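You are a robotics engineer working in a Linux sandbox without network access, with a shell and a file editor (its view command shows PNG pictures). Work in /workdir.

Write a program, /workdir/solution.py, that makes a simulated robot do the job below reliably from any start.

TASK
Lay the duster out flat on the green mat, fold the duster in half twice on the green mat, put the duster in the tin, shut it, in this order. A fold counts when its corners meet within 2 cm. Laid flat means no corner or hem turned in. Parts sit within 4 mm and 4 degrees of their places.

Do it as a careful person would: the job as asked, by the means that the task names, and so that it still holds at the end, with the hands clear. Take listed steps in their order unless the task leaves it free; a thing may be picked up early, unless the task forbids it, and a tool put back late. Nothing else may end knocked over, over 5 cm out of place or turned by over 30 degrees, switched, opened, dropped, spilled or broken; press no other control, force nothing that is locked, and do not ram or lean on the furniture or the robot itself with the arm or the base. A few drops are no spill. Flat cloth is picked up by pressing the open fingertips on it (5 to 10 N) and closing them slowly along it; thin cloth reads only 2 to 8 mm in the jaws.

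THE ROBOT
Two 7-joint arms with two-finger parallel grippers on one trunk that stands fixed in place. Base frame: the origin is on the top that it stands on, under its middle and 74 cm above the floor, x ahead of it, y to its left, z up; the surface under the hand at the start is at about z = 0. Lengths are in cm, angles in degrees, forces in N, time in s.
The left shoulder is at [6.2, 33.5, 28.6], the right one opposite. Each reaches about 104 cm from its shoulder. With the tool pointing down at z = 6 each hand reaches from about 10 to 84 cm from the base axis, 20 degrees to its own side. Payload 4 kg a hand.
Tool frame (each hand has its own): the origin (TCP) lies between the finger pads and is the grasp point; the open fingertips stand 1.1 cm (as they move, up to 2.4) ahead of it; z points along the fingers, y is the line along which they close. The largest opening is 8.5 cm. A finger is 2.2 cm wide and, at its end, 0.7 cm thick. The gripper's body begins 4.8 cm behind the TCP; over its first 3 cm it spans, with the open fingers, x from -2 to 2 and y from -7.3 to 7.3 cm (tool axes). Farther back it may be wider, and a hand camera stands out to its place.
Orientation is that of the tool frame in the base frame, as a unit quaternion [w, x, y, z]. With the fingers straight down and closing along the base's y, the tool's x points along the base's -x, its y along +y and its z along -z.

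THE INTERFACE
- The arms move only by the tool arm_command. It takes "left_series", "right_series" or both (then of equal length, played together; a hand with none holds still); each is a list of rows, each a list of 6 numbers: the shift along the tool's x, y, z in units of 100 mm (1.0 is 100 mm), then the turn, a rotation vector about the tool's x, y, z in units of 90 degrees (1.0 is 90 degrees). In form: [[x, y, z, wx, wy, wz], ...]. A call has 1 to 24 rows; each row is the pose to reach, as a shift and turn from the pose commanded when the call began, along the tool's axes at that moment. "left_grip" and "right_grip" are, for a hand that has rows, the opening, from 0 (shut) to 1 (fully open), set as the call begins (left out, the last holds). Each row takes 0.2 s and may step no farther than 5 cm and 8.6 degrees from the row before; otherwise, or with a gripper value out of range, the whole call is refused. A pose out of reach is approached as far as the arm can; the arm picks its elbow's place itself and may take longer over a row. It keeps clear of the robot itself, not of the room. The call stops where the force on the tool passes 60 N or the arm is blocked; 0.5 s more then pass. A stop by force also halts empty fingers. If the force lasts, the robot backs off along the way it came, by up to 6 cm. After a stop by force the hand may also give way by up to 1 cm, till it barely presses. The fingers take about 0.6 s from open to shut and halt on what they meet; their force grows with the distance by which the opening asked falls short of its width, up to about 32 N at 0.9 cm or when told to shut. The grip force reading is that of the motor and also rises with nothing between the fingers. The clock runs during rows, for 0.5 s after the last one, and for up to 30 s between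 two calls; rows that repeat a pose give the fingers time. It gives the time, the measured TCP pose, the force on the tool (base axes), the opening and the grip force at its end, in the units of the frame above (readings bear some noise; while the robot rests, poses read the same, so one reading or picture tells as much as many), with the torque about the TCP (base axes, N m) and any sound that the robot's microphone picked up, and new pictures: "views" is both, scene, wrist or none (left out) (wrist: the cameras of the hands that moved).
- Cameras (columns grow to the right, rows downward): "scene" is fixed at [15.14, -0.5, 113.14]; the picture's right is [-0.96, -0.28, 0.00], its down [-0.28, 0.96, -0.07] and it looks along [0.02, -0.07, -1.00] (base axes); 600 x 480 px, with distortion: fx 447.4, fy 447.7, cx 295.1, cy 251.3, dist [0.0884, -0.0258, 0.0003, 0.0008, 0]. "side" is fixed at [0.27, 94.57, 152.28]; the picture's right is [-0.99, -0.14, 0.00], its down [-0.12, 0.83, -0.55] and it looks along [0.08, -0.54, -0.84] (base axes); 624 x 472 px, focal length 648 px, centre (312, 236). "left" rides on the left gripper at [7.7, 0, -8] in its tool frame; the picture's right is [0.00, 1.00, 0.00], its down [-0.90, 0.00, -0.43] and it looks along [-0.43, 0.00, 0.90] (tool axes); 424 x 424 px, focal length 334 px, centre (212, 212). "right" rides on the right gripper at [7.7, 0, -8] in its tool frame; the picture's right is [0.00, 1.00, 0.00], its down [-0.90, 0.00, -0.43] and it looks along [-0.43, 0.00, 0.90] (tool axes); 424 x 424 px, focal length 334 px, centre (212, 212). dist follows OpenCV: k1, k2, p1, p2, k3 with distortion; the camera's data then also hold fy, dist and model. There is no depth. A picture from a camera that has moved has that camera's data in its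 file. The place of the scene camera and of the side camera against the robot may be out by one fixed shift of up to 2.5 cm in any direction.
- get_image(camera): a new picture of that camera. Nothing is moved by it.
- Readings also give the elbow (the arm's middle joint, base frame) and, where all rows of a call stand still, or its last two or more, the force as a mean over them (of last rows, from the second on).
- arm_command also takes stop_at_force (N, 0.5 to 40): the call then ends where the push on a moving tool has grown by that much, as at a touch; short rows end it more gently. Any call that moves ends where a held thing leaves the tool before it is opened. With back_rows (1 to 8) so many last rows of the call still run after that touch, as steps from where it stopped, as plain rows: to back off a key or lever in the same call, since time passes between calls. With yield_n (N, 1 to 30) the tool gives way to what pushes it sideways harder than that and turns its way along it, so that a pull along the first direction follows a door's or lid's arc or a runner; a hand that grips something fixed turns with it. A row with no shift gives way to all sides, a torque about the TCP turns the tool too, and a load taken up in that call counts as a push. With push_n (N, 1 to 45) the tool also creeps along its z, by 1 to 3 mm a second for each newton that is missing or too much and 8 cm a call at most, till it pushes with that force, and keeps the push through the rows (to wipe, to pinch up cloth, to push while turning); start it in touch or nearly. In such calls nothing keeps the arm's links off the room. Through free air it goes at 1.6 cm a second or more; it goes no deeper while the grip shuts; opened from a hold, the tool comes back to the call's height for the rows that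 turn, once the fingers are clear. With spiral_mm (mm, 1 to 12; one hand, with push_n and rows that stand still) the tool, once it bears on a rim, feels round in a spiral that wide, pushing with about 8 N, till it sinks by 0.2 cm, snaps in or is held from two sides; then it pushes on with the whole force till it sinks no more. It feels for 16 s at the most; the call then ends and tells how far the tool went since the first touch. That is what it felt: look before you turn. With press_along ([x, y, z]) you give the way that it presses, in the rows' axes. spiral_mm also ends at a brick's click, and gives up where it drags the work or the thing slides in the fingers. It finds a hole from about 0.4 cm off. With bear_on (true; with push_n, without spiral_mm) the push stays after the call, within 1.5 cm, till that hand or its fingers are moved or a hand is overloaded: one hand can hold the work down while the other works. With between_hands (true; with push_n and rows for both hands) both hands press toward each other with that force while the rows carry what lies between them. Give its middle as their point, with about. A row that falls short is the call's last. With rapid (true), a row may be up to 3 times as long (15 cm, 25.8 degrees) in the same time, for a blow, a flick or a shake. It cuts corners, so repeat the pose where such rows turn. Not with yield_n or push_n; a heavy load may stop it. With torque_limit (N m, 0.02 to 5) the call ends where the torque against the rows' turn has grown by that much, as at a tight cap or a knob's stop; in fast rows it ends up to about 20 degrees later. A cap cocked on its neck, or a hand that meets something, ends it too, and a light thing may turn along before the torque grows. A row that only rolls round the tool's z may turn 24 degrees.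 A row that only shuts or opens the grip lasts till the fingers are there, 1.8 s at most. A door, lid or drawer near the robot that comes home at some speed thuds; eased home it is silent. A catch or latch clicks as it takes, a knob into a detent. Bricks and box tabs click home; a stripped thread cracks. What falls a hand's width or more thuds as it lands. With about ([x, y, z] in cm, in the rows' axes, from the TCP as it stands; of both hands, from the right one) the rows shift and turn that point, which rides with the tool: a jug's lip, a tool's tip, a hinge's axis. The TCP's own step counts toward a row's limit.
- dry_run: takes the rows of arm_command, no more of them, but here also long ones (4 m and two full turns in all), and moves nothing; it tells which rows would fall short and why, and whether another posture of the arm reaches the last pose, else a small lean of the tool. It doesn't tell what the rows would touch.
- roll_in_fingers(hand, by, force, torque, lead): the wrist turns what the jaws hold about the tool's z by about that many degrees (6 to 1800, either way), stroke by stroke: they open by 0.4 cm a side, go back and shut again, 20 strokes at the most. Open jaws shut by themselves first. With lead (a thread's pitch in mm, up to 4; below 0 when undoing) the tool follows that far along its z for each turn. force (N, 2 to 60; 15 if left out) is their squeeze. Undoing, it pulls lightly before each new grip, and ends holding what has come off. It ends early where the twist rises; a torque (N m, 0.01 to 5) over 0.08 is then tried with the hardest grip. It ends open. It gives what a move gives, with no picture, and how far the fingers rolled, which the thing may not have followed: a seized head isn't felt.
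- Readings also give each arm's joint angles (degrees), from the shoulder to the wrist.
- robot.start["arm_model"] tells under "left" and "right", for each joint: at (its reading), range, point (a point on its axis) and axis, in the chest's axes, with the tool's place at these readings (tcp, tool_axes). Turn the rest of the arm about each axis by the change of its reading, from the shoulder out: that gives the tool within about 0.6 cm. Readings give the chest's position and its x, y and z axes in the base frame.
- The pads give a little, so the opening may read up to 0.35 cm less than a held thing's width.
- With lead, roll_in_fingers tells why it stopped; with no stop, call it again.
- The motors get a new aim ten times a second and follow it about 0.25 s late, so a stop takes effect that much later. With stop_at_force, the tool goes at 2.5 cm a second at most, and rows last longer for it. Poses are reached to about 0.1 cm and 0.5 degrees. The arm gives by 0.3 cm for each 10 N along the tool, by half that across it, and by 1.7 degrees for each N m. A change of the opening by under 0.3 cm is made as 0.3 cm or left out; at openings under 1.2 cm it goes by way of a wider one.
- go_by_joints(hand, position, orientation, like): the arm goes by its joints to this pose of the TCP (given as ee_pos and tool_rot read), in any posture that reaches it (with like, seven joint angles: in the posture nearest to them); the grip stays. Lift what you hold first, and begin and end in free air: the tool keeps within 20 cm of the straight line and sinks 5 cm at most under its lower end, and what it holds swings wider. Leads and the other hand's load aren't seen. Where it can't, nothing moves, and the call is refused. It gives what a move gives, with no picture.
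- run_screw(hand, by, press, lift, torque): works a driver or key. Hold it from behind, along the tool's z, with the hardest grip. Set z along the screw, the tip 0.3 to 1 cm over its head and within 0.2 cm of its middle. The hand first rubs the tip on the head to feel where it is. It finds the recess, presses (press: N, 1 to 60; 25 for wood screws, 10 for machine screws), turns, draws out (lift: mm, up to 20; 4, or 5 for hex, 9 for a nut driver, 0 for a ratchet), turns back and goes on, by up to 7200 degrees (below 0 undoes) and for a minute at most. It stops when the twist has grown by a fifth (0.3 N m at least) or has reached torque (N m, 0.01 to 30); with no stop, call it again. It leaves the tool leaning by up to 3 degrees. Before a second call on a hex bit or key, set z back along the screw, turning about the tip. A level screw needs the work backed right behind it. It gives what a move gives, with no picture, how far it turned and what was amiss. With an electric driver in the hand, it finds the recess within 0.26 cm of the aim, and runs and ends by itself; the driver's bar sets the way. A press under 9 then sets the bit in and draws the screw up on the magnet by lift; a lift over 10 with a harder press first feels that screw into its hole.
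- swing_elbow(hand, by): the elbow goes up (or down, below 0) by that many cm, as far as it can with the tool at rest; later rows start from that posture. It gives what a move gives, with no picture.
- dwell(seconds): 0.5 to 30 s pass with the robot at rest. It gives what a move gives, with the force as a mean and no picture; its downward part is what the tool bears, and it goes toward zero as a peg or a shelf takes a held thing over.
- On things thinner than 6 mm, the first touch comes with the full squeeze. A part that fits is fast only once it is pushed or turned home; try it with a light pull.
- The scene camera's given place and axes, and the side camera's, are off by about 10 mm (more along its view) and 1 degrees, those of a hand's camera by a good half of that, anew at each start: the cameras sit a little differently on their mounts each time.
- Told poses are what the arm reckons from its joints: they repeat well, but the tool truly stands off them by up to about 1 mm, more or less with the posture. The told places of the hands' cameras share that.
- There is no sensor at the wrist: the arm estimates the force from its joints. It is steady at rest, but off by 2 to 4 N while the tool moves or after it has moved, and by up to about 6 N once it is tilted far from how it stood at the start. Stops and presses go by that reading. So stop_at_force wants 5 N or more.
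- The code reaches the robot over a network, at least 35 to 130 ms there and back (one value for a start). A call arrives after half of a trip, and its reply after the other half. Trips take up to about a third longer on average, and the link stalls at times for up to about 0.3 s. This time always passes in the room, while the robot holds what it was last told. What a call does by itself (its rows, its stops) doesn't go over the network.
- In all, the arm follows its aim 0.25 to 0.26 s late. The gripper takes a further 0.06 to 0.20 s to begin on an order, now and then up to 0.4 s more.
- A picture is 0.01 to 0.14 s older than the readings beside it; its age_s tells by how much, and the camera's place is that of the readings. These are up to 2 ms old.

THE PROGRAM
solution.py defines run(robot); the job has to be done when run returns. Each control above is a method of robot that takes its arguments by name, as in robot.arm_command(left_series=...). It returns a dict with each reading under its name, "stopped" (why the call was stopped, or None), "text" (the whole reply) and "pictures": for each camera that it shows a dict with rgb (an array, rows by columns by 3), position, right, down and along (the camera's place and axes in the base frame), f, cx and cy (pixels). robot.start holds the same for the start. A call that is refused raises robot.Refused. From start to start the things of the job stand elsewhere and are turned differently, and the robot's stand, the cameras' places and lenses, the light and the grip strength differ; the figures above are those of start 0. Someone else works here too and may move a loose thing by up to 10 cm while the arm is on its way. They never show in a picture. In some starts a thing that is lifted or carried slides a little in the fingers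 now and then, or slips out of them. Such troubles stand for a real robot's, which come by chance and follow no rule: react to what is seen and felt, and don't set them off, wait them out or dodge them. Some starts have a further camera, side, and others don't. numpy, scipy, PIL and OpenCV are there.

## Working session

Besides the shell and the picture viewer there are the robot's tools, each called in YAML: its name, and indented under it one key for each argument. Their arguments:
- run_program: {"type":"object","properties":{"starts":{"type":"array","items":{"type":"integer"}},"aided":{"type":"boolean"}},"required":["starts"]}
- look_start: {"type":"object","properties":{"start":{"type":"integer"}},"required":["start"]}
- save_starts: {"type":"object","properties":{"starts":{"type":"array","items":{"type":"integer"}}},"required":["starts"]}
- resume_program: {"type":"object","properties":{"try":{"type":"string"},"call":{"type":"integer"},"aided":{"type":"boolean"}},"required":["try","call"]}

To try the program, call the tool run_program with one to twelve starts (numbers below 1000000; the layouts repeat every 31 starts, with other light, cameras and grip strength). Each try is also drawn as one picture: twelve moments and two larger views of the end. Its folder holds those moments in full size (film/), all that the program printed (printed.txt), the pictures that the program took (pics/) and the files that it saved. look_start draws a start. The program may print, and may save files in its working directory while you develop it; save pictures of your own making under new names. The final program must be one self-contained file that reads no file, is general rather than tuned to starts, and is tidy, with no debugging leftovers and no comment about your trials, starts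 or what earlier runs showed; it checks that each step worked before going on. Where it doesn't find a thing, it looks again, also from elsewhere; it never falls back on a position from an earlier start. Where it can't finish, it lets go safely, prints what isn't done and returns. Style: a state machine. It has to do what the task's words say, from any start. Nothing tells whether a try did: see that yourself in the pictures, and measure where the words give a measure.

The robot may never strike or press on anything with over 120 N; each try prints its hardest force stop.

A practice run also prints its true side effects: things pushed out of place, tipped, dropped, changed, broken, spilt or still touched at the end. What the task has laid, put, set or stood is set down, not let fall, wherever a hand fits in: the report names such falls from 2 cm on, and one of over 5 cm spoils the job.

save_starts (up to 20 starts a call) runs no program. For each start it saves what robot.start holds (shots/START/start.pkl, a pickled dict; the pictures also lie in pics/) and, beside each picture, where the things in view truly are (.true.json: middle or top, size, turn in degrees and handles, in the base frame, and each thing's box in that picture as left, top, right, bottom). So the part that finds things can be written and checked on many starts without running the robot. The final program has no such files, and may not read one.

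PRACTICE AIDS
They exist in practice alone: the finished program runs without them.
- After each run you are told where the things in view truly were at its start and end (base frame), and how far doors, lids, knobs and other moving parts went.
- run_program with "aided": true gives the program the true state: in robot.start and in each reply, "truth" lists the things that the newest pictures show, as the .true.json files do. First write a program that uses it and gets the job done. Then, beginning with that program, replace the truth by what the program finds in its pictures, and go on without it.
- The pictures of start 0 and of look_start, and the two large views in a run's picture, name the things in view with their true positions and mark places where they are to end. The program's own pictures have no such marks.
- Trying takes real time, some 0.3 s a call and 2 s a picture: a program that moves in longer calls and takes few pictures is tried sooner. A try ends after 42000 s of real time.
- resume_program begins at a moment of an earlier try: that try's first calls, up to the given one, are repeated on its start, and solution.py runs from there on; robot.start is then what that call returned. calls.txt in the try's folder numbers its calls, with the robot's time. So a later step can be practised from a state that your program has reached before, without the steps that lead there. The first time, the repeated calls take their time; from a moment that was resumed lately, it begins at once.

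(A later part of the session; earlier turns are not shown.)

```bash
cd /workdir; cat dev/sight.py dev/eyes.py dev/scene.py
```

```text
# ---------------------------------------------------------------- pictures

CAMERA_PLACE = np.array([7.7, 0, -8.0])
CAMERA_AIM = np.array([-0.33, 0, 0.944])
MOUNT_ERROR = (0.5, 0.5, 0.7, 0.5, 0.5, 0.5)
MAT_SIDE = 37.1
TINT_LEVEL = {"yellow": 0.33, "green": 0.22, "blue": 0.25}
FIXED_BALLS = (np.vstack([np.linspace(a, b, 2 + int(dist(a, b) / 2)) for a, b, _ in FIXED_RODS]),
               np.hstack([np.full(2 + int(dist(a, b) / 2), r) for a, b, r in FIXED_RODS]))


def white_gains(rgb):
    """Channel gains that make the greyish parts of a picture grey."""
    pixels = rgb.reshape(-1, 3).astype(float)
    top, low = pixels.max(1), pixels.min(1)
    greys = pixels[(top - low < 0.25 * top) & (top > 40) & (top < 245)]
    if len(greys) < 1000:
        return np.ones(3)
    return 1 / np.median(greys / greys.mean(1, keepdims=True), axis=0)


class Sight:
    """One picture: its camera, how yellow, green and blue it is, and where the robot hides the room."""

    def __init__(self, picture, gains, fix, balls, opening=None):
        self.told_place = np.array(picture["position"], float)
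        self.told_axes = np.array([picture["right"], picture["down"], picture["along"]], float).T
        self.focal = np.array([picture["f"], picture.get("fy", picture["f"])], float)
        self.middle = np.array([picture["cx"], picture["cy"]], float)
        self.lens = picture.get("dist", (0,) * 5)
        self.correct(fix)
        r, g, b = cv2.GaussianBlur((picture["rgb"] * gains).astype(np.float32), (0, 0), 0.7).transpose(2, 0, 1)
        top = np.max([r, g, b], axis=0) + 10
        self.tint = {"yellow": np.minimum(r - b, 1.3 * (g - b)) / top, "green": np.minimum(g - r, 2 * (g - b)) / top,
                     "blue": np.minimum(b - r, 1.6 * (b - g)) / top}
        self.clear = np.pad(np.ones(np.array(r.shape) - 6, np.uint8), 3)
        for centre, radius in zip(*balls):
            depth = (centre - self.place) @ self.axes[:, 2]
            if depth > max(radius, 0.5 * dist(centre, self.place)):
                size = radius * self.focal[0] * dist(centre, self.place) / depth**2
                cv2.circle(self.clear, self.pixels(centre).round().astype(int).tolist(), int(size), 0, -1)
        if opening is not None:
            rows, columns = np.indices(r.shape) - self.middle[::-1, None, None]
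            self.clear[(rows > 25 + 3 * opening) & (abs(columns) > 13 * opening - 18) | (rows > 180)] = 0

    def correct(self, fix):
        """Shifts (cm) and turns (degrees) the camera in its own axes."""
        self.place = self.told_place + self.told_axes @ fix[:3]
        self.axes = self.told_axes @ Rot.from_rotvec(fix[3:], degrees=True).as_matrix()

    def pixels(self, points):
        p = (points - self.place) @ self.axes
        x, y = np.clip(np.moveaxis(p[..., :2] / np.maximum(p[..., 2:], 1e-3), -1, 0), -1.5, 1.5)
        k1, k2, p1, p2, k3 = self.lens
        r = np.minimum(x * x + y * y, 1.2)
        gain = 1 + k1 * r + k2 * r**2 + k3 * r**3
        bent = [x * gain + 2 * p1 * x * y + p2 * (r + 2 * x * x), y * gain + p1 * (r + 2 * y * y) + 2 * p2 * x * y]
        return np.stack(bent, -1) * self.focal + self.middle

    def ground(self, pixels, z):
        """Where the rays of a hand camera's pixels meet the level z."""
        rays = np.c_[(pixels - self.middle) / self.focal, np.ones(len(pixels))] @ self.axes.T
        return self.place[:2] + rays[:, :2] * ((z - self.place[2]) / np.minimum(rays[:, 2:], -1e-3))

    def sample(self, points, colour, blue_hides):
        """Whether each point of a grid has the colour, and whether it can be seen."""
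        at = self.pixels(points).astype(np.float32)
        clear = self.clear.copy()
        if colour == "yellow" and blue_hides:
            clear[cv2.dilate(np.uint8(self.tint["blue"] > TINT_LEVEL["blue"]), None, iterations=2) > 0] = 0
        return (cv2.remap(self.tint[colour], at, None, cv2.INTER_LINEAR) > TINT_LEVEL[colour],
                cv2.remap(clear, at, None, cv2.INTER_NEAREST) > 0)

    def outline(self, colour):
        """Pixels on the outer edges of a colour's large patches, where nothing lies over them."""
        fine = np.uint8(cv2.resize(self.tint[colour], None, fx=3, fy=3) > TINT_LEVEL[colour])
        fine = cv2.morphologyEx(fine, cv2.MORPH_CLOSE, cv2.getStructuringElement(cv2.MORPH_ELLIPSE, (25, 25)))
        patches = cv2.findContours(fine, cv2.RETR_EXTERNAL, cv2.CHAIN_APPROX_NONE)[0]
        points = np.vstack([np.zeros((0, 2))] + [p[::8, 0] for p in patches if len(p) > 300]) / 3 - 1 / 3
        plain = self.clear.copy()
        for other in {"yellow", "blue"} - {colour}:
            plain[self.tint[other] > TINT_LEVEL[other]] = 0
        columns, rows = points.round().astype(int).T
        return points[cv2.erode(plain, None, iterations=4)[rows, columns] > 0]


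class Chart:
    """A view of one colour from straight above, merged from sights."""

    def __init__(self, sights, colour, centre, reach, cell, z=0.3, blue_hides=True):
        self.cell, self.origin = cell, np.asarray(centre[:2], float) - reach
        steps = np.arange(0, 2 * reach, cell)
        self.xy = np.stack(np.meshgrid(steps, steps), -1) + self.origin
        points = np.dstack([self.xy, np.full(self.xy.shape[:2], z)])
        coloured, visible = np.array([s.sample(points, colour, blue_hides) for s in sights]).swapaxes(0, 1)
        self.seen = visible.any(0)
        self.seen[[0, -1]] = self.seen[:, [0, -1]] = False
        self.mask = self.seen & (coloured | ~visible).all(0)

    def places(self, cells):
        return self.origin + np.asarray(cells) * self.cell

    def read(self, grid, xy):
        cells = np.clip(np.round((np.asarray(xy) - self.origin) / self.cell).astype(int), 0, len(grid) - 1)
        return grid[cells[..., 1], cells[..., 0]]

    def disc(self, radius):
        n = int(round(radius / self.cell))
        return np.uint8(np.hypot(*np.mgrid[-n:n + 1, -n:n + 1]) <= n + 0.3)

    def keep_largest(self, gap):
        """Drops all but the largest patch, with its narrow gaps and its holes filled."""
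        closed = cv2.morphologyEx(np.uint8(self.mask), cv2.MORPH_CLOSE, self.disc(gap))
        patches = cv2.findContours(closed, cv2.RETR_EXTERNAL, cv2.CHAIN_APPROX_NONE)[0]
        self.rim, filled = np.zeros((0, 2)), np.zeros_like(closed)
        if patches:
            rim = max(patches, key=cv2.contourArea)
            self.rim = self.places(rim[:, 0])
            cv2.drawContours(filled, [rim], 0, 1, -1)
        self.mask = filled > 0
        self.area = self.mask.sum() * self.cell**2
        return self


def bounding(points, top=0.0):
    centre, size, yaw = cv2.minAreaRect(np.float32(points))
    return Rect(centre, yaw, size, top)


def calibrate(sights, mat):
    """The mat, and each hand camera's small offset on its mount, from the mat's edges in several sights."""
    edges = [(hand, s, s.outline("green")) for hand, s in sights]
    edges = [(hand, s, e[abs(mat.outside(s.ground(e, mat.top))) < 2.5]) for hand, s, e in edges]

    def unpack(v):
        return Rect(v[:2], v[2], v[3:5], mat.top), {"left": v[5:11], "right": v[11:]}

    def misfit(v, limit):
        rect, fixes = unpack(v)
        parts = [v[5:] / np.tile(MOUNT_ERROR, 2), [7 * (rect.size.mean() - MAT_SIDE)]]
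        for hand, s, e in edges:
            s.correct(fixes[hand])
            parts.append(limit * np.tanh(rect.outside(s.ground(e, rect.top)) / limit) / 0.6)
        return np.hstack(parts)

    v = np.r_[mat.centre, mat.yaw, mat.size, np.zeros(12)]
    for limit in (2.0, 0.3):
        v = least_squares(misfit, v, args=(limit,), max_nfev=40).x
    return unpack(v)


def find_squares(sights, side, centre, reach, least):
    """Blue squares near a place, best first, each with whether it has a knob in its middle."""
    chart, cloth = (Chart(sights, colour, centre, reach + side, 0.5, 2.0, False) for colour in ("blue", "yellow"))
    plain = chart.seen & ~chart.mask & ~cloth.mask
    votes = np.float32(chart.mask) - plain
    offsets = np.stack(np.meshgrid(*[np.arange(-32, 33) * chart.cell] * 2), -1)
    yaws, scores = np.arange(0, 90, 6), []
    for yaw in yaws:
        outside = Rect((0, 0), yaw, side).outside(offsets)
        kernel = (outside < 0) - 0.5 * ((outside > 1) & (outside < 3.5))
        scores.append(cv2.filter2D(votes, -1, kernel / (outside < 0).sum(), borderType=cv2.BORDER_CONSTANT))
    scores, found = np.array(scores) * (np.linalg.norm(chart.xy - centre, axis=-1) < reach), []
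    while len(found) < 2 and scores.max() > least:
        k, row, column = np.unravel_index(scores.argmax(), scores.shape)
        square = Rect(chart.xy[row, column], yaws[k], side)
        scores[:, square.outside(chart.xy) < 0.35 * side] = 0
        middle = np.linalg.norm(chart.xy - square.centre, axis=-1) < 4
        found.append((square, (middle & plain).sum() * chart.cell**2 > 2))
    return found


def knob_in(sight, centre, reach):
    """The place of the roundest knob-sized gap in a blue patch, or None."""
    chart, cloth = (Chart([sight], colour, centre, reach, 0.15, 6.5, False) for colour in ("blue", "yellow"))
    blue = cv2.morphologyEx(np.uint8(chart.mask), cv2.MORPH_CLOSE, chart.disc(0.4))
    count, labels = cv2.connectedComponents(1 - blue, connectivity=4)
    knobs = []
    for gap in (labels == k for k in range(1, count)):
        area = gap.sum() * chart.cell**2
        if 2.5 < area < 13 and cloth.mask[gap].mean() < 0.3:
            middle, radius = cv2.minEnclosingCircle(np.float32(chart.xy[gap]))
            knobs.append((area / (np.pi * radius**2), middle))
    roundness, middle = max(knobs, default=(0, None))
    return np.array(middle) if roundness > 0.55 else None


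def fit_box(sights, guess, top):
    """Fits the outline of a blue box to the sights; gives it with the share of its outline that fits."""
    levels = np.linspace(0, top, 5)
    rays = np.hstack([[s.ground(e, z) for z in levels] for s in sights for e in [s.outline("blue")]])
    rays = rays[:, abs(guess.outside(rays).min(0)) < 2.5]
    if rays.shape[1] < 30:
        return guess, 0.0

    def misfit(v):
        return np.r_[Rect(v[:2], v[2], v[3]).outside(rays).min(0), v[3] - guess.size[0]]

    v = np.r_[guess.centre, guess.yaw, guess.size[0]]
    for scale in (0.6, 0.08):
        v = least_squares(misfit, v, loss="cauchy", f_scale=scale, max_nfev=40).x
    box = Rect(v[:2], v[2], v[3], top)
    fitting = rays[-1, abs(misfit(v)[:-1]) < 0.2] - box.centre
    return box, len(np.unique(np.degrees(np.arctan2(fitting[:, 1], fitting[:, 0])) // 15)) / 24


# ---------------------------------------------------------------- looking

class Eyes:
    """Takes pictures, from wherever a thing can be seen best."""

    def __init__(self, robot, arms):
        self.robot, self.arms = robot, arms
        self.gains = {name: white_gains(p["rgb"]) for name, p in robot.start["pictures"].items()}
        self.fixes = {name: np.zeros(6) for name in self.gains}

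    def hiding(self, but=None):
        """Balls round the robot's parts, except for one hand."""
        parts = [FIXED_BALLS]
        for hand in HANDS:
            centres, radii = self.arms.balls(hand)
            first = len(HAND_BALLS) if hand == but else 0
            parts.append((centres[0, first:], radii[first:]))
        return np.vstack([c for c, _ in parts]), np.hstack([r for _, r in parts])

    def snap(self, camera, close=False):
        if camera in HANDS:
            self.arms.hold([camera], 1, views="wrist")
            picture, opening = self.arms.reading["pictures"][camera], self.arms.width(camera)
        else:
            picture, opening = self.robot.get_image(camera=camera)["pictures"][camera], None
        return Sight(picture, self.gains[camera], self.fixes[camera], ((), ()) if close else self.hiding(camera), opening)

    def viewpoint(self, hand, xy, height, reach, yaw=None):
        """The pose from which a hand's camera best sees a round place on the table."""
        poses = np.array([pose((0, 0), 0, y, lean, y) for y in range(0, 360, 15) for lean in (-32, -20, -8, 4, 16)])
        tcp, rot = frames(poses)
        eye, aim = tcp + rot @ CAMERA_PLACE, rot @ CAMERA_AIM
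        wanted = np.r_[xy[:2], 0] + aim * height / aim[:, 2:]
        poses[:, :3] = wanted - eye
        poses = unwound(hand, poses)
        ring = np.array([np.r_[xy[:2] + reach * unit(a), 0] for a in range(0, 360, 30)])
        other = self.arms.balls(OTHER[hand])
        centres, radii = np.vstack([FIXED_BALLS[0], other[0][0]]), np.r_[FIXED_BALLS[1], other[1]]
        hidden = [np.mean([(rod_distance(centres, e, p) < radii).any() for p in ring]) for e in wanted]
        here = self.arms.where(hand)
        turn = abs(poses[:, 3] - here[3]) / 150 if yaw is None else abs(nearest(poses[:, 3], yaw) - yaw) / 30
        cost = (2 * np.maximum(SAFE_GAP + 1 - room_for(hand, poses, self.arms.boxes, other), 0) + turn
                + 3 * np.array(hidden) + np.degrees(np.arccos(-aim[:, 2])) / 20
                + np.maximum(abs(posture(hand, poses)[0][:, 6]) - 130, 0) / 10)
        return poses[cost.argmin()]

    def look(self, hand, xy, height, reach=10.0, yaw=None):
        self.arms.travel(hand, self.viewpoint(hand, xy, height, reach, yaw), grip={hand: FULL_OPENING})
        return self.snap(hand)


# ---------------------------------------------------------------- the things

PARK = {"left": pose((20, 62), 31, 60), "right": pose((46, -36), 24, 0)}
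ROOM = [Rect((115, 0), 0, (100, 400), 200), Rect((0, -111), 0, (400, 100), 200), Rect((50, 92), 0, (28, 100), 32)]
SEARCH = np.array([(36, -20), (42, 4), (30, -40), (18, -14), (24, 18)], float)
TIN_SIDE, TIN_HEIGHT, TIN_WALL = 18.6, 5.0, 0.5
LID_HEIGHT = 1.5


class Scene:
    """Finds the things and keeps where they were last seen."""

    def __init__(self, arms, eyes):
        self.arms, self.eyes = arms, eyes
        self.mat = self.tin = self.lid = self.duster = None
        self.mind()

    def mind(self, *boxes):
        """Sets which boxes the arms keep clear of, besides the room."""
        self.arms.boxes = ROOM + list(boxes)

    def park(self, hand):
        if dist(self.arms.where(hand)[:3], PARK[hand][:3]) > 2:
            self.arms.travel(hand, unwound(hand, PARK[hand]))

    def overview(self, colour, least):
        """A colour's largest patch on the work top, from the fixed camera, if need be with the arms aside."""
        for aside in ((), HANDS):
            for hand in aside:
                self.park(hand)
            chart = Chart([self.eyes.snap("scene")], colour, (25, -10), 48, 0.5).keep_largest(2.0)
            if chart.area > least:
                return chart
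        return None

    def find_mat(self):
        """Finds the mat, and by it how the hand cameras sit on their mounts."""
        seen = self.overview("green", 700)
        if seen is None:
            raise Trouble("the mat is not in sight")
        rough = bounding(seen.rim, 0.2)
        corner = max(rough.corners(), key=lambda c: c[0] - c[1])
        near = corner + (rough.centre - corner) * 0.35
        views = {"left": ((near, 32, 8, -140), (near, 26, 8, 50), (rough.centre, 56, 18, -40)),
                 "right": ((rough.centre, 56, 18, 70), (near, 26, 8, -30), (near, 32, 8, 170))}
        sights = []
        for hand, places in views.items():
            self.park(OTHER[hand])
            sights += [(hand, self.eyes.look(hand, *place)) for place in places]
        wide = Chart([sights[2][1], sights[3][1]], "green", rough.centre, 35, 0.4).keep_largest(1.5)
        if wide.area < 700:
            raise Trouble("the mat is not in sight")
        mat, fixes = calibrate(sights, bounding(wide.rim, 0.2))
        self.mat = mat.facing(0)
        self.eyes.fixes.update(fixes)

    def find_boxes(self):
        """Finds the tin and its lid, from as many places as that takes."""
        self.park("left")
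        sights = []
        for place in SEARCH:
            sights.append(self.eyes.look("right", place, 62, 20))
            found = {knob: square for square, knob in find_squares(sights, TIN_SIDE, (30, -15), 45, 0.45)}
            if len(found) == 2:
                self.tin, self.lid = fit_box(sights, found[False], TIN_HEIGHT)[0], fit_box(sights, found[True], LID_HEIGHT)[0]
                return self.mind(self.tin, self.lid)
        raise Trouble("the tin and its lid are not both in sight")

    def measure(self, box):
        """Looks closely at a box that was seen before, and follows it if it has been moved."""
        self.park("left")
        for turn in (None, None, 120):
            sight = self.eyes.look("right", box.centre, 32 + box.top, 12, turn and self.arms.where("right")[3] + turn)
            before = box.centre
            if self.follow(box, [sight]) > 0.6 and dist(box.centre, before) < 4:
                return sight
        self.find_boxes()
        raise Trouble("the tin or its lid was not where it had been")

    def find_knob(self):
        """The place of the lid's knob, however the lid lies, as seen from straight above."""
        self.park("left")
        for place in ((self.tin.centre + self.lid.centre) / 2, self.tin.centre, self.lid.centre, *SEARCH):
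            for height, reach in ((56, 28), (32, 9)):
                place = place if place is None else knob_in(self.eyes.look("right", place, height, reach / 2), place, reach)
            if place is not None:
                return place
        raise Trouble("the lid is not in sight")

    @staticmethod
    def follow(box, sights):
        """Fits a box's place to sights; gives the share of its outline that they bear out."""
        guesses = [box] + [square for square, _ in find_squares(sights, TIN_SIDE, box.centre, 13, 0.15)[:1]]
        fit, share = max((fit_box(sights, guess, box.top) for guess in guesses), key=lambda f: f[1])
        if share > 0.25:
            box.centre, box.yaw = fit.centre, nearest(fit.yaw, box.yaw, 90)
        return share

    def find_duster(self):
        """The duster's outline, from as many places as it takes to see nearly all of it."""
        if self.duster is None:
            seen = self.overview("yellow", 40)
            self.duster = SEARCH[0] if seen is None else seen.rim.mean(0)
        hand = "left" if self.duster[1] < -8 and self.duster[0] < 25 else "right"
        self.park(OTHER[hand])
        sights, places = [], list(SEARCH)
        while len(sights) < 3 and places:
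            yaw = self.arms.where(hand)[3] + 110 if sights else None
            sights.append(self.eyes.look(hand, self.duster, 48, 16, yaw))
            outline = Outline(sights, self.duster, 30)
            if outline.area < 60:
                sights, self.duster = [], places.pop(0)
                continue
            self.duster = outline.centre
            if outline.open.mean() > 0.95:
                break
        if not sights:
            self.duster = None
            raise Trouble("the duster is not in sight")
        return outline

    def support(self, xy):
        """The height of what cloth lies on at a place."""
        return self.lid.top if self.lid.outside(xy) < 1 else 0.0
```

```bash
cd /workdir; cat t19.py; cat t35.py; cat t40.py; python3 t19.py 044; python3 t19.py 038 | head -14
```

```text
# corner offsets (against the mean of the two lowest layers) per stage
import sys,glob,re,ast,numpy as np
np.set_printoptions(precision=1,suppress=True,floatmode='fixed',sign=' ')
for d in sorted(glob.glob(f'runs/{sys.argv[1]}_start*'),key=lambda s:int(s.split('start')[-1])):
    st=None; out=[]; order=None; pend=False; S=''; yaw=None
    for l in open(d+'/log.txt'):
        if l.startswith('STATE'): st=l.split()[1]; pend=True
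        if l.startswith('>> V aside') and not S: S=l.split()[3]+'/'+l.split()[5]
        if l.startswith('>> S'): S+=' '+l[3:].strip()
        if l.startswith('    B tin ['): tin=np.array(ast.literal_eval(l[l.index('['):l.index(']')+1])); ty=float(l.split(']')[1].split()[0])
        if l.startswith('    T'):
            T=np.array(ast.literal_eval(l[6:l.index(' top')]))
            if st=='fold_once' and order is None and T[:,0].max()>25: pass
            if st=='spread' or (st=='fold_once' and False): F=T
            if pend and st=='fold_twice':
                near=np.argsort(T[:,1])[:2]; far=np.argsort(T[:,1])[2:]
                o=[near[np.argmin(T[near,2])],near[np.argmax(T[near,2])],far[np.argmax(T[far,2])],far[np.argmin(T[far,2])]]
                order=o; out.append('f1 '+str((T[o[1]]-T[o[0]])[:2])+str((T[o[2]]-T[o[3]])[:2])); pend=False
            if pend and st in('check_folds','check_tin') and order:
                pend=False; P=T[order]; D=np.linalg.norm(P[:,None]-P,axis=-1).max(); R=P-P[3]
                if st=='check_tin':
                    c=P[:,:2].mean(0)-tin[:2]; a=np.degrees(np.arctan2(c[1],c[0]))-135; a=ty+90*round((a-ty)/90); a=np.radians(a)
                    R[:,:2]=R[:,:2]@np.array([[np.cos(a),-np.sin(a)],[np.sin(a),np.cos(a)]]); b=(P[3,:2]-tin[:2])@np.array([[np.cos(a),-np.sin(a)],[np.sin(a),np.cos(a)]])
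                out.append(f'{st[6:9]} {D:.1f} '+''.join(str(r[:2]) for r in R[:3])+(f' z{R[:3,2].max():.1f}' if st!='check_tin' else ' at'+str(b)))
    print(d[14:].ljust(3),S.ljust(12),' | '.join(out))
# corner offsets through the stow
import sys,glob,re,ast,numpy as np
np.set_printoptions(precision=1,suppress=True,floatmode='fixed',sign=' ',linewidth=200)
for run in sys.argv[1:]:
    st=None; order=None; pend=False; last=None; print(run)
    for l in open(f'runs/{run}/log.txt'):
        if l.startswith('STATE'): st=l.split()[1]; pend=True
        m=re.match(r'(\d+) \w+ t=',l)
        if m: n=int(m[1])
        if l.startswith('    r ['): p=np.array(ast.literal_eval(l[6:l.index(']')+1])); w=l.split(' w ')[1].split()[0]
        if l.startswith('    T'):
            T=np.array(ast.literal_eval(l[6:l.index(' top')]))
            if pend and st=='fold_twice':
                near=np.argsort(T[:,1])[:2]; far=np.argsort(T[:,1])[2:]
                order=[far[np.argmin(T[far,2])],far[np.argmax(T[far,2])],near[np.argmax(T[near,2])],near[np.argmin(T[near,2])]]; pend=False
            if st in('stow','check_tin') and order and (last is None or abs(T-last).max()>.15):
                last=T; P=T[order]; print(' ',n,'w',w,'z%.0f'%p[2],'D%.1f'%np.linalg.norm(P[:,None]-P,axis=-1).max(),P[0]-p,'|',*(P[1:]-P[0]))
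# top views at given state
import sys,re,subprocess,os
args=[];state=sys.argv[1]
for run in sys.argv[4:]:
    n=0;seq=[];hit=None;on=False
    for l in open(f'runs/{run}/log.txt'):
        m=re.match(r'(\d+) \w+ t=',l)
        if m: n=int(m[1])
        if l.startswith('STATE'): on=l.split()[1]==state
        if l.startswith('== find_duster') and on: hit=n; break
    if hit: args.append(f'{run}:{hit}-{hit}')
subprocess.run(['python3','st.py',sys.argv[2],sys.argv[3]]+args,env=dict(os.environ,A=os.environ.get('A','24,15,17')))
155 8.0/4.8 S0   f1 [ 0.3 -0.4][-1.5  0.5] | fol 2.2 [-1.4  0.0][-1.8  1.2][-1.5  0.6] z1.5 | tin 1.4 [-0.7 -0.7][-0.4  0.6][-0.8  0.4] at[-5.9  7.3]
157 9.0/4.8 S0   f1 [ 0.1  0.1][-0.3 -0.6] | fol 1.2 [-0.5 -0.7][-0.1  0.4][ 0.0 -0.5] z0.9 | tin 2.6 [ 0.6  0.3][ 0.9  1.0][-0.5 -1.1] at[-8.4  5.5]
158 8.0/4.8 S1   f1 [-0.1 -0.3][ 0.1 -0.3] | fol 1.3 [ 0.5 -0.9][ 0.6  0.3][-0.1 -0.3] z1.0 | tin 1.5 [ 0.3 -1.1][ 0.9  0.3][-0.3 -0.1] at[-7.1  7.5]
160 9.0/4.8 S1   f1 [ 0.0  0.0][-0.1 -0.2] | fol 0.4 [-0.1  0.0][-0.1  0.0][ 0.0 -0.3] z0.3 | tin 0.5 [ 0.2  0.1][ 0.2  0.1][-0.1  0.1] at[-6.9  7.5]
161 8.0/4.8 S0   f1 [ 0.2 -0.3][-1.4  1.1] | fol 2.3 [-0.9  1.3][-0.9  2.1][-1.3  1.1] z0.8 | tin 3.3 [ 0.2  1.4][ 0.1  1.7][-2.2 -0.6] at[-6.2  4.9]
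162 9.0/4.8 S0   f1 [ 0.2 -0.1][ 0.0  0.0] | fol 2.1 [ 0.0 -0.9][ 1.9  0.1][-0.1 -0.4] z0.3 | tin 2.1 [-0.4 -2.0][ 0.9 -0.5][-0.2 -0.0] at[-7.0  5.9]
163 8.0/4.8 S1   f1 [ 0.1 -0.1][ 0.1 -0.3] | fol 1.4 [ 0.5 -0.4][ 0.3  0.1][ 0.1 -0.5] z1.2 | tin 1.3 [ 0.2 -0.9][ 0.1 -0.5][ 0.0 -0.4] at[-6.9  6.9] | tin 1.3 [ 0.2 -0.9][ 0.1 -0.5][ 0.0 -0.4] at[-6.9  6.9]
165 9.0/4.8 S1   f1 [ 0.0  0.2][ 0.0 -0.1] | fol 1.1 [ 0.1 -0.4][ 0.4  0.4][ 0.2 -0.3] z1.0 | tin 1.3 [ 0.5 -0.8][ 1.0  0.4][ 0.2  0.2] at[-8.3  6.8] | tin 1.3 [ 0.4 -0.9][ 1.0  0.3][ 0.1  0.1] at[-8.3  6.8]
167 8.0/4.8 S0   f1 [ 0.4 -0.4][-0.1 -0.5] | fol 3.3 [ 0.8 -1.0][ 2.4  0.6][-0.3 -1.2] z0.9 | tin 2.6 [ 1.4 -1.7][ 2.6 -0.1][ 0.3 -1.3] at[-7.2  6.6]
169 9.0/4.8 S0   f1 [ 0.2  0.1][-0.2 -0.2] | fol 1.4 [-0.3 -0.1][ 0.1  0.7][ 0.0 -0.4] z1.1 | tin 2.9 [ 0.4  0.4][ 0.9  1.3][-0.9 -0.8] at[-7.2  5.0]
173 8.0/4.8 S1   f1 [ 0.2 -0.2][ 0.1 -0.2] | fol 1.7 [ 0.4 -0.3][ 0.4  0.6][ 0.0 -0.3] z1.6 | tin 2.5 [-0.8 -1.2][-0.7 -1.1][-1.4 -2.1] at[-7.3  5.9]
181 9.0/4.8 S1   f1 [-0.2 -0.5][ 0.2 -0.6] | fol 4.0 [ 1.3 -1.0][ 3.5  0.5][-0.1 -1.1] z0.9 | tin 3.4 [-0.1 -2.2][ 1.5 -0.8][-1.5 -2.5] at[-6.1  7.3]
0    S1          f1 [ 0.1 -0.3][-0.4  0.7] | fol 4.3 [-1.0 -0.1][ 3.2 -0.5][-0.2  0.7] z0.5 | tin 2.3 [-0.9 -0.1][ 0.5  1.7][-0.7 -0.1] at[-6.8  5.0]
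3    S0          f1 [-0.1 -0.5][-0.2 -0.3] | fol 1.6 [ 0.9 -1.2][-0.1  0.0][-0.3 -0.2] z0.9 | tin 1.5 [ 0.5 -1.3][ 0.6  0.2][-0.2 -0.0] at[-6.8  6.2] | tin 1.6 [ 0.3 -1.3][ 0.5  0.2][-0.2 -0.0] at[-6.7  6.3]
6                f1 [ 0.3 -0.1][-0.1  0.3] | f1 [-0.2  0.0][-0.1  0.2]
7    S0          f1 [ 0.0  0.1][ 0.0  0.1] | fol 1.6 [ 0.6 -1.3][-0.4 -0.8][-0.1  0.1] z0.8 | tin 2.5 [-0.8 -2.4][ 0.1 -1.4][-0.3 -0.3] at[-7.8  6.6]
8    S0          f1 [ 0.2  0.0][ 0.5 -0.2] | fol 2.5 [-0.9 -1.1][ 1.5 -0.4][ 0.3 -0.1] z0.9 | tin 2.7 [-1.4 -2.1][ 0.1 -1.4][-0.4 -0.3] at[-6.5  7.5]
9                f1 [ 0.2 -0.7][ 0.0  0.0] | f1 [ 0.0  0.0][-0.1 -0.6]
10   S2          f1 [ 0.2  0.2][ 0.2 -0.3] | fol 2.0 [-0.1 -1.5][-0.4 -1.4][ 0.0 -0.3] z1.3 | tin 1.6 [ 0.0 -0.9][-0.0 -0.4][ 0.0  0.4] at[-5.7  4.7]
12   S0          f1 [ 0.0 -0.4][ 0.1 -0.2] | fol 1.9 [ 0.3 -1.8][-0.3 -1.4][-0.1 -0.2] z0.4 | tin 2.7 [-0.2 -2.6][ 0.0 -1.4][-0.0 -0.1] at[-7.1  5.9]
13               f1 [ 0.1  0.4][ 0.6 -0.2] | f1 [ 0.0  0.6][ 0.6 -0.2]
14   S1          f1 [ 0.1  0.0][ 0.0  0.0] | fol 1.3 [-0.3 -1.2][-1.0 -0.1][-0.2  0.0] z0.5 | tin 1.2 [-0.3 -1.0][-0.2  0.2][-0.3  0.1] at[-6.7  6.7]
18   S2          f1 [ 0.2 -0.3][ 0.0 -0.1] | fol 3.4 [ 0.9 -0.1][ 0.6  1.8][-0.2 -0.3] z2.8 | tin 4.3 [-0.7  4.3][-1.7  3.1][-0.9  1.4] at[-3.0  1.5] | tin 4.3 [-0.7  4.3][-1.7  3.1][-0.9  1.4] at[-3.0  1.5]
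26               f1 [ 0.0  0.1][ 0.1 -0.4] | f1 [ 0.5  0.1][ 0.0 -0.6]
```

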